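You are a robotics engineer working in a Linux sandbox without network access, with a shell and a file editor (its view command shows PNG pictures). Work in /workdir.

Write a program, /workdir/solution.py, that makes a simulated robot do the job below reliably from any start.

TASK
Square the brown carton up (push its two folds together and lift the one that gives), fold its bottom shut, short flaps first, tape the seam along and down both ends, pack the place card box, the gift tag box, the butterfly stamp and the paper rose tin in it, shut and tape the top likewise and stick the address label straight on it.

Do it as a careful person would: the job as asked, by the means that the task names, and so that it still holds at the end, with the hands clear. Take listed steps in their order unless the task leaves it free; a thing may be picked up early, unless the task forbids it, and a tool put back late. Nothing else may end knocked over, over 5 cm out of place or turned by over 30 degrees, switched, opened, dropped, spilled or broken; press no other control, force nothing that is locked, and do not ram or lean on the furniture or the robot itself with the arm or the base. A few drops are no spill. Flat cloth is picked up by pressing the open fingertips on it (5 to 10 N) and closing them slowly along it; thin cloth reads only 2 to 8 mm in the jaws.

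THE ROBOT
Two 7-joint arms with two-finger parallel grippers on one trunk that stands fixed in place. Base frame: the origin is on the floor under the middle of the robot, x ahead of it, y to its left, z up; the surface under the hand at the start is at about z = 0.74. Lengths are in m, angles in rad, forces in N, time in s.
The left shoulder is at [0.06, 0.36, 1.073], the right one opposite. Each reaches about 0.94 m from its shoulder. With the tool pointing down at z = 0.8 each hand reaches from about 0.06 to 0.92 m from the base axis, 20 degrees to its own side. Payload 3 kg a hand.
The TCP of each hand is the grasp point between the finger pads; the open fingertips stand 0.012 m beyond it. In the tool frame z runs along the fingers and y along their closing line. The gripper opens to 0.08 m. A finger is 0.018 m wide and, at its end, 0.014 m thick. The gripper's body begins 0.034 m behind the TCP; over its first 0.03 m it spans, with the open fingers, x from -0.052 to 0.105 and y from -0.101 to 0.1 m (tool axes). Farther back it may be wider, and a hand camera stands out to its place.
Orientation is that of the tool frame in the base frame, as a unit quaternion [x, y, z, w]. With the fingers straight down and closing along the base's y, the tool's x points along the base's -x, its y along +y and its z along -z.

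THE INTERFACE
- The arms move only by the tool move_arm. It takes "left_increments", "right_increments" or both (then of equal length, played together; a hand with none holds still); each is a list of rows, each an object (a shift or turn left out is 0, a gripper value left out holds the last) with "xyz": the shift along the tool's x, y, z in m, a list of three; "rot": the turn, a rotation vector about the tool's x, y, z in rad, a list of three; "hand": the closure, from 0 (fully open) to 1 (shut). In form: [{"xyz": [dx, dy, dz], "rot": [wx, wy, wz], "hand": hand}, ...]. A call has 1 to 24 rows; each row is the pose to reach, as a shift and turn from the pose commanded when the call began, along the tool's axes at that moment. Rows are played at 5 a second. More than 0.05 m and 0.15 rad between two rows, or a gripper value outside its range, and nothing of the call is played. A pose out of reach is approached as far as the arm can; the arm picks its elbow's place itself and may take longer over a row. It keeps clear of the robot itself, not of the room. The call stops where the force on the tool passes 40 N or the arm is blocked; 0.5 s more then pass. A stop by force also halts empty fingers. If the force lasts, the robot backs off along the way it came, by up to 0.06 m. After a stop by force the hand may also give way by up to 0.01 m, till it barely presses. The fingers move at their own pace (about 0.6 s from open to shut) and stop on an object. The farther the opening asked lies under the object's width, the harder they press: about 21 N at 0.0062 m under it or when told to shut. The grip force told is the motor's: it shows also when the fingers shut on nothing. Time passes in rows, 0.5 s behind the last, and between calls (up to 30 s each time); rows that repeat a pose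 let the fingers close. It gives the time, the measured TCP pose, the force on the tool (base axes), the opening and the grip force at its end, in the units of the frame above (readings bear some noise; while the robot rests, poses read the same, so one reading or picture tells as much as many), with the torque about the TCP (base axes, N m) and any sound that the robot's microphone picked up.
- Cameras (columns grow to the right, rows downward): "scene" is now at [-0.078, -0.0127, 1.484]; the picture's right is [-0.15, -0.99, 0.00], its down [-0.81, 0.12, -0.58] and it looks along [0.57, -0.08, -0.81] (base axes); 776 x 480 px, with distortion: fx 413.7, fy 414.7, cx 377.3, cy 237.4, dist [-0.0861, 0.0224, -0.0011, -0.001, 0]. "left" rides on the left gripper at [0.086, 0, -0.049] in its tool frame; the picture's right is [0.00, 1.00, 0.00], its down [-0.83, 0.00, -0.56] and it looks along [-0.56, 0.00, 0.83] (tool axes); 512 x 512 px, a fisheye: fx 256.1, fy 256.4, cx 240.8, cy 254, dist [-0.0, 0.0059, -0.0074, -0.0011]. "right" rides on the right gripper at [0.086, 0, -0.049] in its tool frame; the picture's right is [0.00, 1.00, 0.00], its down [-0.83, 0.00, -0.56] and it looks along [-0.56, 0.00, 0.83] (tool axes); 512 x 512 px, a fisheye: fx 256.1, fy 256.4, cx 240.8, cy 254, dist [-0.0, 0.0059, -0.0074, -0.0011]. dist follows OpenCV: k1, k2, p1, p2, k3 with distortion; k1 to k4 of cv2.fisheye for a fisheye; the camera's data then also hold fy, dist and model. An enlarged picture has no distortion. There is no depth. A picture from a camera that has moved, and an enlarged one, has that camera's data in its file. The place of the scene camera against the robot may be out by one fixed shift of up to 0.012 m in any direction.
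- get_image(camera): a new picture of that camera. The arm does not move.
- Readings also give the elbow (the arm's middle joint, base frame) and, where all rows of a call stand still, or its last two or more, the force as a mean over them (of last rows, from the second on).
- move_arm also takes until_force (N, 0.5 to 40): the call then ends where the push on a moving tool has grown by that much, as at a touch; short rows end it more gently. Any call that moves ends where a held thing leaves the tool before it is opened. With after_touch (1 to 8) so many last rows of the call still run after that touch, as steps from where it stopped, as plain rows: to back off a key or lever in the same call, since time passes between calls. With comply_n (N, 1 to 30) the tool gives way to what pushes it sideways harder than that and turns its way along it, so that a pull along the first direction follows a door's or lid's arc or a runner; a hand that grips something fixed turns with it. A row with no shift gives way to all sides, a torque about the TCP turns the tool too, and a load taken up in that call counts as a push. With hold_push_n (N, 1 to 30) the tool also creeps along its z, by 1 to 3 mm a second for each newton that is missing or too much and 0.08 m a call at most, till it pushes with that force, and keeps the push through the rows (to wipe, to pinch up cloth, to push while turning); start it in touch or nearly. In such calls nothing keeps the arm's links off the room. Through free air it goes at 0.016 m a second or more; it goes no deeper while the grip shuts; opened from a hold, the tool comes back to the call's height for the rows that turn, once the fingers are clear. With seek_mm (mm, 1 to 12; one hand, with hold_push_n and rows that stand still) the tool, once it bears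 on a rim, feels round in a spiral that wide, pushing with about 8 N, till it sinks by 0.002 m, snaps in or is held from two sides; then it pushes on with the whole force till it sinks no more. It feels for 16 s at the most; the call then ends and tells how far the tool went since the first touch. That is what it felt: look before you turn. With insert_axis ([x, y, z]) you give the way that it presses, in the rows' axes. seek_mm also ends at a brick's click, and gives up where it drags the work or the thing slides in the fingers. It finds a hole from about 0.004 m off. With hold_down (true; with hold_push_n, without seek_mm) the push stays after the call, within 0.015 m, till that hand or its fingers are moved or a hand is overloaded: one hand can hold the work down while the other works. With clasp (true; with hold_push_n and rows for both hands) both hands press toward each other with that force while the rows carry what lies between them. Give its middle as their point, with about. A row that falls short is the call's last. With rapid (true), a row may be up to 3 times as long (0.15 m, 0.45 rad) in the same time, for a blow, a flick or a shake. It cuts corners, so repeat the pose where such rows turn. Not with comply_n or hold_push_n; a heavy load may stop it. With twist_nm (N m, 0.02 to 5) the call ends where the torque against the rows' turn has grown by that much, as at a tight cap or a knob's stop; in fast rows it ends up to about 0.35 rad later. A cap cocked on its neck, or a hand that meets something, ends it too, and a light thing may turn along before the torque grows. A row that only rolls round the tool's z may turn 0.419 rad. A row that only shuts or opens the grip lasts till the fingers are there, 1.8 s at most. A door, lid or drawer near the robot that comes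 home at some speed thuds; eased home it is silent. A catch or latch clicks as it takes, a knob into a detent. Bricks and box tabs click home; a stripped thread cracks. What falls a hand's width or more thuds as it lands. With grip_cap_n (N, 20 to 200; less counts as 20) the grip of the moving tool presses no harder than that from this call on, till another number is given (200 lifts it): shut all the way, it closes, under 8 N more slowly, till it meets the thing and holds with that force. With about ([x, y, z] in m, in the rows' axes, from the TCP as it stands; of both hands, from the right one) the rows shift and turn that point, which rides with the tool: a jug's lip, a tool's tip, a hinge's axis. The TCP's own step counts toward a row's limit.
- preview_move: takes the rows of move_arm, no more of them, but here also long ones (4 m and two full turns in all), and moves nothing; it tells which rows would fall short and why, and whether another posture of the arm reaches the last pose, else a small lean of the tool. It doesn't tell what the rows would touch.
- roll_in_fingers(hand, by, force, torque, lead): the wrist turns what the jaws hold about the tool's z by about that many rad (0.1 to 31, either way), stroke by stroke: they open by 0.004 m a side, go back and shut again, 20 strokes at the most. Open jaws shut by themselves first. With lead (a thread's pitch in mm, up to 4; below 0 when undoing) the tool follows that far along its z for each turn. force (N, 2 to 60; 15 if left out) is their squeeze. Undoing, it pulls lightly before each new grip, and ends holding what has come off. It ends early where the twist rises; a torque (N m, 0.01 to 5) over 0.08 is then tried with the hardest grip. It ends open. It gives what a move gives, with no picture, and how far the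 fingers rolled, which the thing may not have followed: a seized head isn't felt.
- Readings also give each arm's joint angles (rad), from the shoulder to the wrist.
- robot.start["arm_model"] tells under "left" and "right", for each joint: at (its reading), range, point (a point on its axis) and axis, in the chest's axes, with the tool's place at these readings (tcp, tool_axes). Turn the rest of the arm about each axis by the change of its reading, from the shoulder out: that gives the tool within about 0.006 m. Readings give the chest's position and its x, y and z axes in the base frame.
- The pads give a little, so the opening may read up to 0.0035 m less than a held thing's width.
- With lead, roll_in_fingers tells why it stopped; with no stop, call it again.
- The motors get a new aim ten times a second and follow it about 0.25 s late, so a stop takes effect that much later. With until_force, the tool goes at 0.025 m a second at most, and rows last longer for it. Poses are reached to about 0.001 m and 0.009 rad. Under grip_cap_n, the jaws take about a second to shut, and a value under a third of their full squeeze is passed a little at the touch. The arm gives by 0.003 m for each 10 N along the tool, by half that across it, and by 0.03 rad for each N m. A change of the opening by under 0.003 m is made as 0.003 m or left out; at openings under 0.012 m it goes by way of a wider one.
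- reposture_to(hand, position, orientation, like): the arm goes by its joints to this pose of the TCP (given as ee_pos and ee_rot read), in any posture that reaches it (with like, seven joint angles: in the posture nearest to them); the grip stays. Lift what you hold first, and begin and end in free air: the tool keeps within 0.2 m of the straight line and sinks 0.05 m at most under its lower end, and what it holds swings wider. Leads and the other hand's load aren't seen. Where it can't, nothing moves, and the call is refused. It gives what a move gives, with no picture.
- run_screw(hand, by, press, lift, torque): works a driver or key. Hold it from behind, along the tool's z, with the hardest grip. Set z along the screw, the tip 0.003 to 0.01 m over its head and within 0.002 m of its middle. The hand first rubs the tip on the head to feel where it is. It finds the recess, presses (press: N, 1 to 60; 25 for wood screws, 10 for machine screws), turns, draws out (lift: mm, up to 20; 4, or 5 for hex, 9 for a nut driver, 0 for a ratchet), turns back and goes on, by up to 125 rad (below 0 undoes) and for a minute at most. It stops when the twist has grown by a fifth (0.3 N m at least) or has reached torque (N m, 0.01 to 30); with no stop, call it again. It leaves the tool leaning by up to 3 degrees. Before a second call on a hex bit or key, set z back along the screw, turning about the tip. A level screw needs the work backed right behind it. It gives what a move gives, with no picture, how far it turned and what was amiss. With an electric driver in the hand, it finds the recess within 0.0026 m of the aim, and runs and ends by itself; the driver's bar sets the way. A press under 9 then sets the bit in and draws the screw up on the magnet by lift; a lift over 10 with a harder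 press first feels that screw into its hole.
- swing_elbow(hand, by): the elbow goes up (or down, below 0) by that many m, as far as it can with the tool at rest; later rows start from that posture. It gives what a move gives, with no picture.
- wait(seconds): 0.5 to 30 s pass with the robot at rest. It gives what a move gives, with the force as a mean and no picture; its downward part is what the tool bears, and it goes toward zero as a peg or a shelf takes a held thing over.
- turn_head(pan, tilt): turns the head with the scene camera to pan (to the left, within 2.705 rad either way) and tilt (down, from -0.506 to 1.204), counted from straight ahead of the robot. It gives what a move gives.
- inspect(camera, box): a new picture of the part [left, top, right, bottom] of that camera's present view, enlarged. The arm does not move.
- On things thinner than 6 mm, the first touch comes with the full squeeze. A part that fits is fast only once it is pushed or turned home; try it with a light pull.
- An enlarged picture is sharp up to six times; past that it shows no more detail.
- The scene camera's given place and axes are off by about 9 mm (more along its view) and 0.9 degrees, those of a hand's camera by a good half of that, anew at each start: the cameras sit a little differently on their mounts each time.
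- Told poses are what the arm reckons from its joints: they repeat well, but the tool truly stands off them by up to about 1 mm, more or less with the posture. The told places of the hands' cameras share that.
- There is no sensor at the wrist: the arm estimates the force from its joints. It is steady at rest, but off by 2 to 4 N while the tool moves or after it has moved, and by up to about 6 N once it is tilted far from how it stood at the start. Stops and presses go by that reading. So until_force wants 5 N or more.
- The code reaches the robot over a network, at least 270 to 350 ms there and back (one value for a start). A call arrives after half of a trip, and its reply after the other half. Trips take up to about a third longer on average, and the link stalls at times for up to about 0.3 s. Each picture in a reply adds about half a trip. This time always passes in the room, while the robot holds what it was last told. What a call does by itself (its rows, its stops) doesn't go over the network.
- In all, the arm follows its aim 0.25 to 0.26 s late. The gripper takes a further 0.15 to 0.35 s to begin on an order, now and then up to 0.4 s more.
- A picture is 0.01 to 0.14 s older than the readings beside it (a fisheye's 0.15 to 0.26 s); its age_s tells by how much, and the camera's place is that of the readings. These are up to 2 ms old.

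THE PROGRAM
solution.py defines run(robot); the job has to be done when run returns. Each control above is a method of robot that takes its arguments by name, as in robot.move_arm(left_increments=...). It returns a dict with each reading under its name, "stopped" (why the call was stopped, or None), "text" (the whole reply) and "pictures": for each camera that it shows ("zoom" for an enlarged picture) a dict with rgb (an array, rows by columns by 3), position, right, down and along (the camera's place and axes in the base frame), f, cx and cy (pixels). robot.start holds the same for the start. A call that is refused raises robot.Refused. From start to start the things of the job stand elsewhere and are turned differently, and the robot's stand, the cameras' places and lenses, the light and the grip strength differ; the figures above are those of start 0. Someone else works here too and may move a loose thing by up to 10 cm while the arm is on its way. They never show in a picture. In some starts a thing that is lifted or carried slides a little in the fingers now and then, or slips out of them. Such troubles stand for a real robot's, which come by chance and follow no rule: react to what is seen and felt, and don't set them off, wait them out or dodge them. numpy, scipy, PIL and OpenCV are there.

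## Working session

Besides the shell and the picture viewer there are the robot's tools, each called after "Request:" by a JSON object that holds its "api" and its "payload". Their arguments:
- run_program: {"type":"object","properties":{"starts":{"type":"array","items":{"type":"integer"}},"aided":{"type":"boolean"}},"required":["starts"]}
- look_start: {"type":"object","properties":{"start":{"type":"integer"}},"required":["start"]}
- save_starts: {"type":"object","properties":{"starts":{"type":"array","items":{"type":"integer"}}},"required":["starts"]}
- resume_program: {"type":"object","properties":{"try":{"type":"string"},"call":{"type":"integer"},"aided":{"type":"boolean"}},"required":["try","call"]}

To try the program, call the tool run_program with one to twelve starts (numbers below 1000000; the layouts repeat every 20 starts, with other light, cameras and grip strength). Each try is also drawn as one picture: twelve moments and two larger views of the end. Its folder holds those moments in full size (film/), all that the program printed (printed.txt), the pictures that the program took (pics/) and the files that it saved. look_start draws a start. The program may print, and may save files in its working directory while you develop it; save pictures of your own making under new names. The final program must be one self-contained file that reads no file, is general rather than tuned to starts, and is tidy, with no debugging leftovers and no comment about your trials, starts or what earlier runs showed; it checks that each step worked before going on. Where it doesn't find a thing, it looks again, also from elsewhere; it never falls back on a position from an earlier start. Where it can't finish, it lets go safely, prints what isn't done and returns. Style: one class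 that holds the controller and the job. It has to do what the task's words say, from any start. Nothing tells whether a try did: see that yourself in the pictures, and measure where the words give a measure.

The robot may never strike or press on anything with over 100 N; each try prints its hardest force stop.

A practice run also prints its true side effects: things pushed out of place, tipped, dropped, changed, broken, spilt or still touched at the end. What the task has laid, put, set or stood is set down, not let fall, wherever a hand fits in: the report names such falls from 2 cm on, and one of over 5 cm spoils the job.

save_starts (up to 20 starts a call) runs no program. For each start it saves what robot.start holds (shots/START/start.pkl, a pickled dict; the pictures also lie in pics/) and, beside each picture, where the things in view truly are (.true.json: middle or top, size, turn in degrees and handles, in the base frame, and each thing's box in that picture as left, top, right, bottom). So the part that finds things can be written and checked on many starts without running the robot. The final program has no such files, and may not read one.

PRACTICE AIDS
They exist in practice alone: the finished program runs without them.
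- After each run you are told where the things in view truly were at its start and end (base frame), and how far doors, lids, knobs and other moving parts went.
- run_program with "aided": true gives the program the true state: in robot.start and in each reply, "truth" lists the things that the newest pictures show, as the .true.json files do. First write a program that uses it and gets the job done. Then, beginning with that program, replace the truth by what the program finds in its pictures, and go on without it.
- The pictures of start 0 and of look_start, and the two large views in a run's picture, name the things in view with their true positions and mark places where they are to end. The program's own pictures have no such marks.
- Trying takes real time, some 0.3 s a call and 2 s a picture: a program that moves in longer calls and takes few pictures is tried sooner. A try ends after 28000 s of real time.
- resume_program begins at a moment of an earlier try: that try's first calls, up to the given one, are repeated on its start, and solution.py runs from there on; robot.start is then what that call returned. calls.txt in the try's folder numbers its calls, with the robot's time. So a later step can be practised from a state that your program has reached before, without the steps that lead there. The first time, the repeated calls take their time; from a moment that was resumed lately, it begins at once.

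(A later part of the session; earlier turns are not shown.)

View /workdir/sheet0.png

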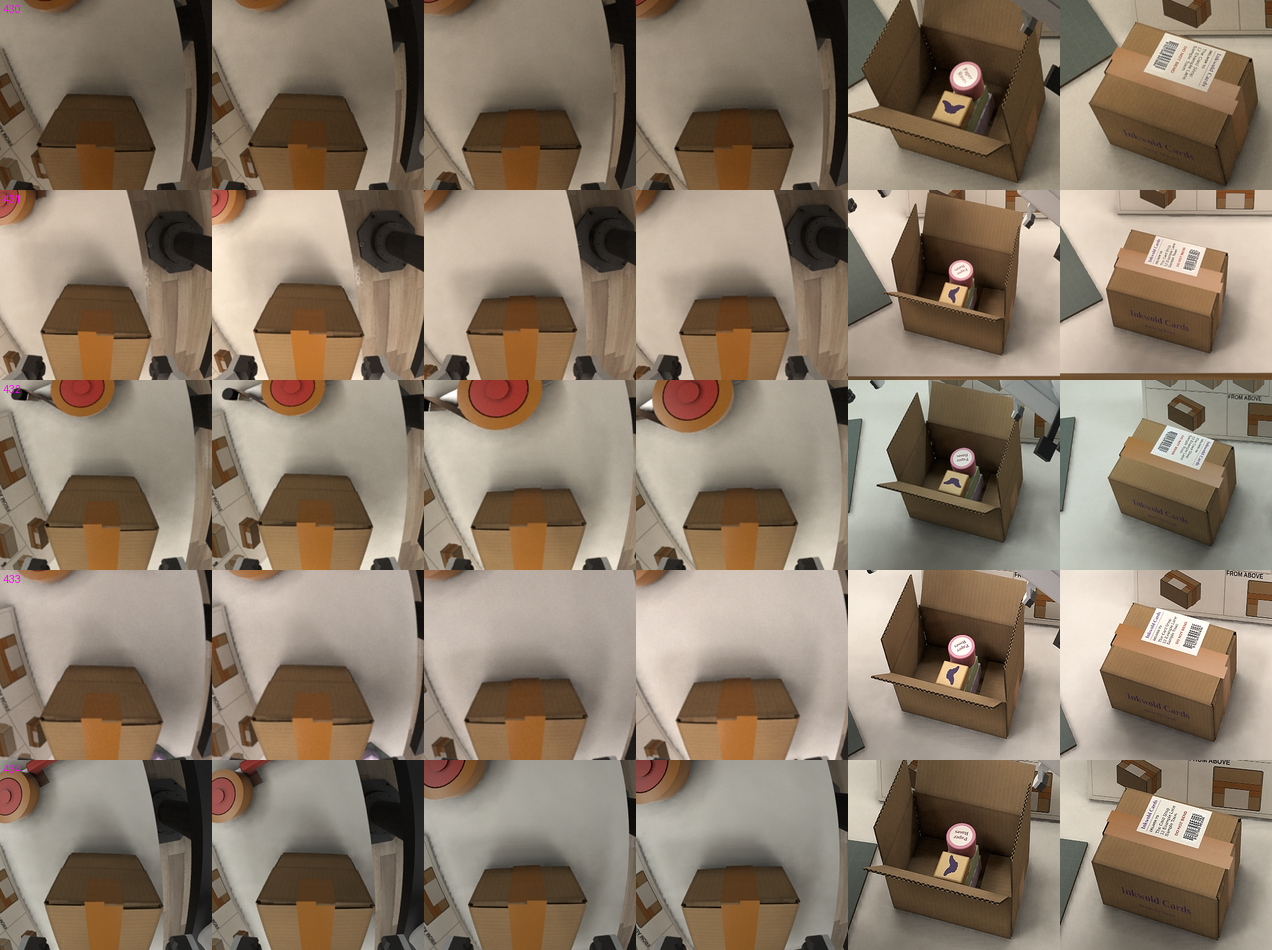

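View /workdir/sheet1.png

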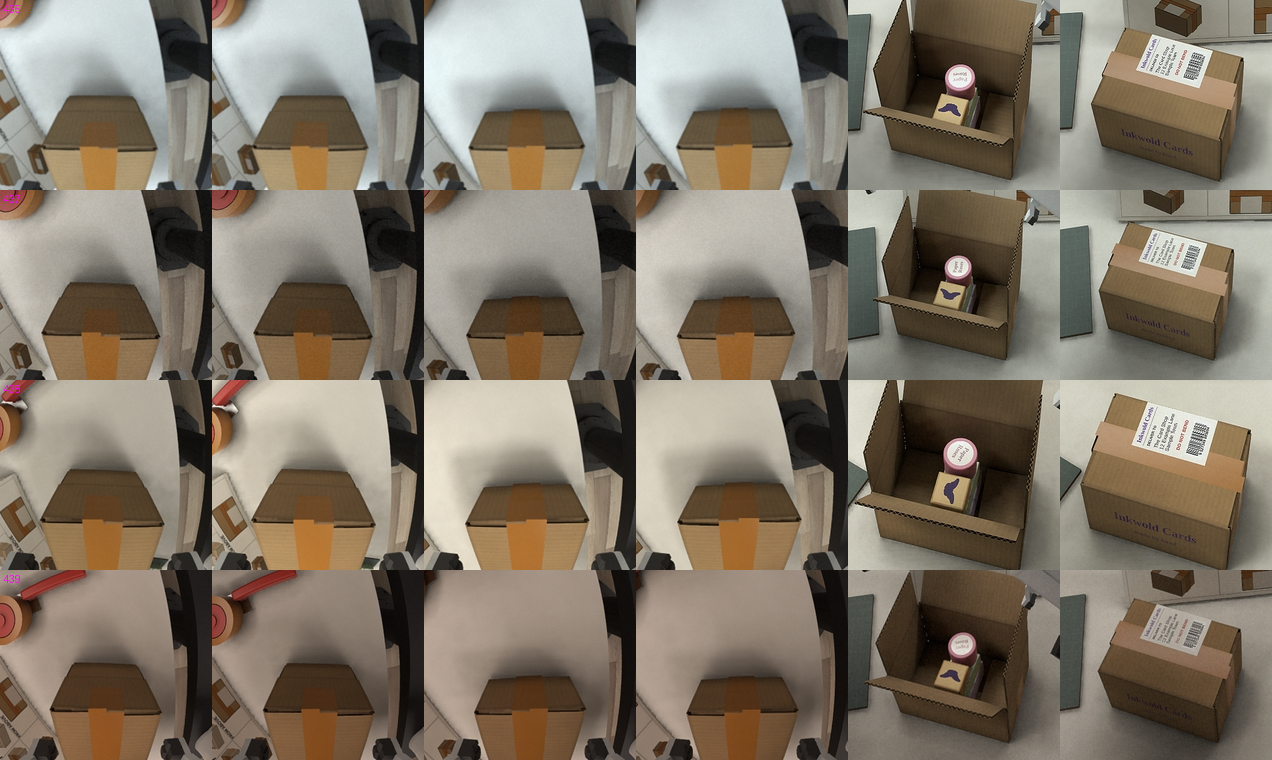

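View /workdir/runs/171_start436/film.png

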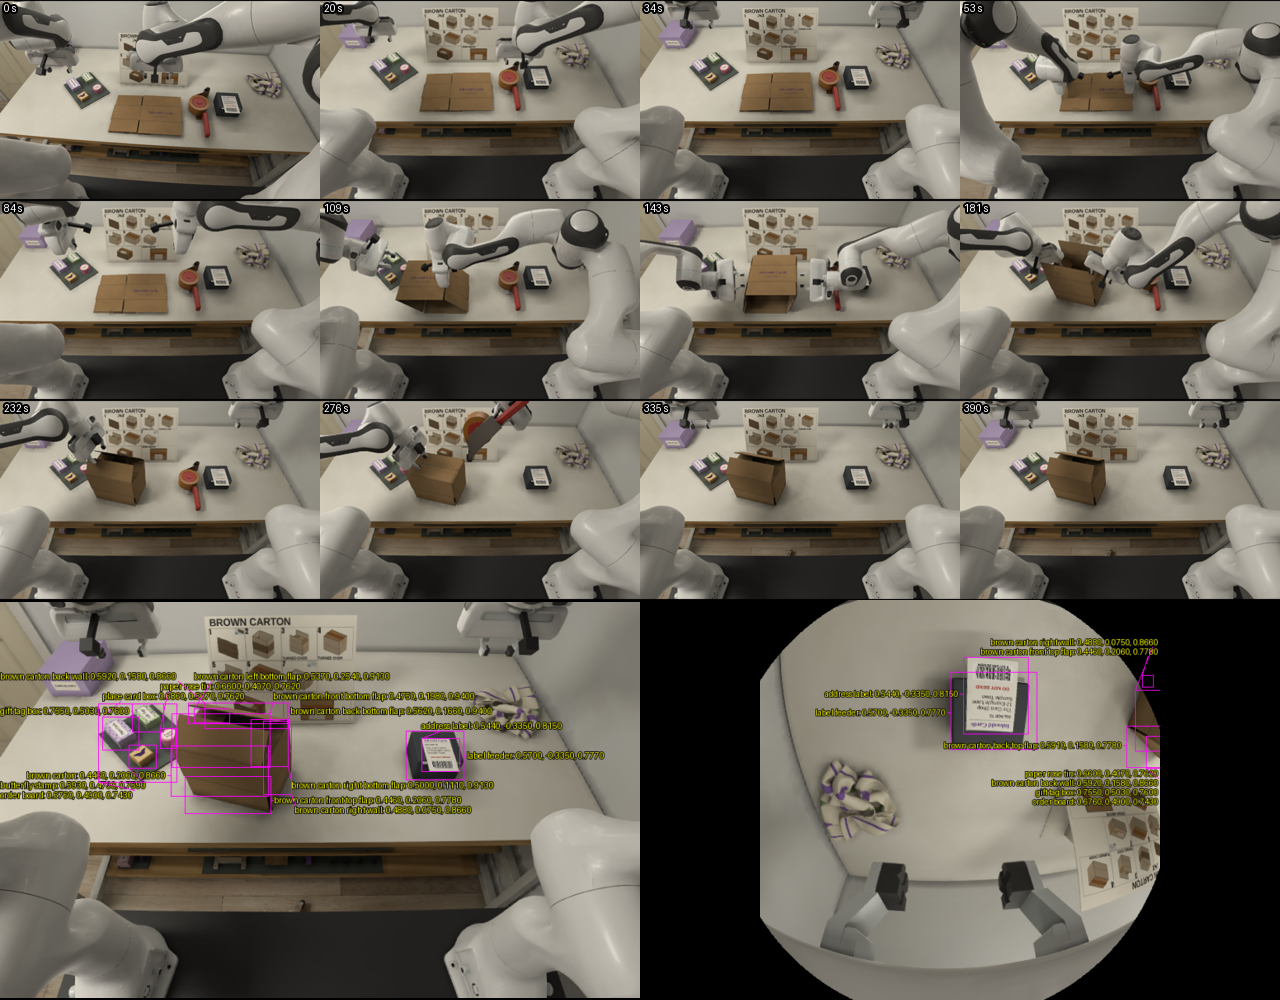

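```bash
cd /workdir; for s in 430 431 432 433 434 435 436 437 438 439; do echo "== $s"; cat runs/171_start$s/printed.txt | cut -c1-160; cmp solution.py runs/171_start$s/solution.py; done
```

```text
== 430
The job is done.
== 431
The job is done.
== 432
Trouble: the place card box slipped out of the left hand.
Trouble: the place card box slipped out of the left hand.
Trouble: the paper rose tin slipped out of the left hand.
The job is done.
== 433
The job is done.
== 434
The job is done.
== 435
The job is done.
== 436
Trouble: the gun slipped out of the right hand.
Trouble: the upturned gun is not to be seen.
Trouble: the upturned gun is not to be seen.
Not done: tape the bottom, turn the carton over, spread the top flaps, pack the place card box, pack the gift tag box, pack the butterfly stamp, pack the paper 
== 437
The job is done.
== 438
The job is done.
== 439
The job is done.
```

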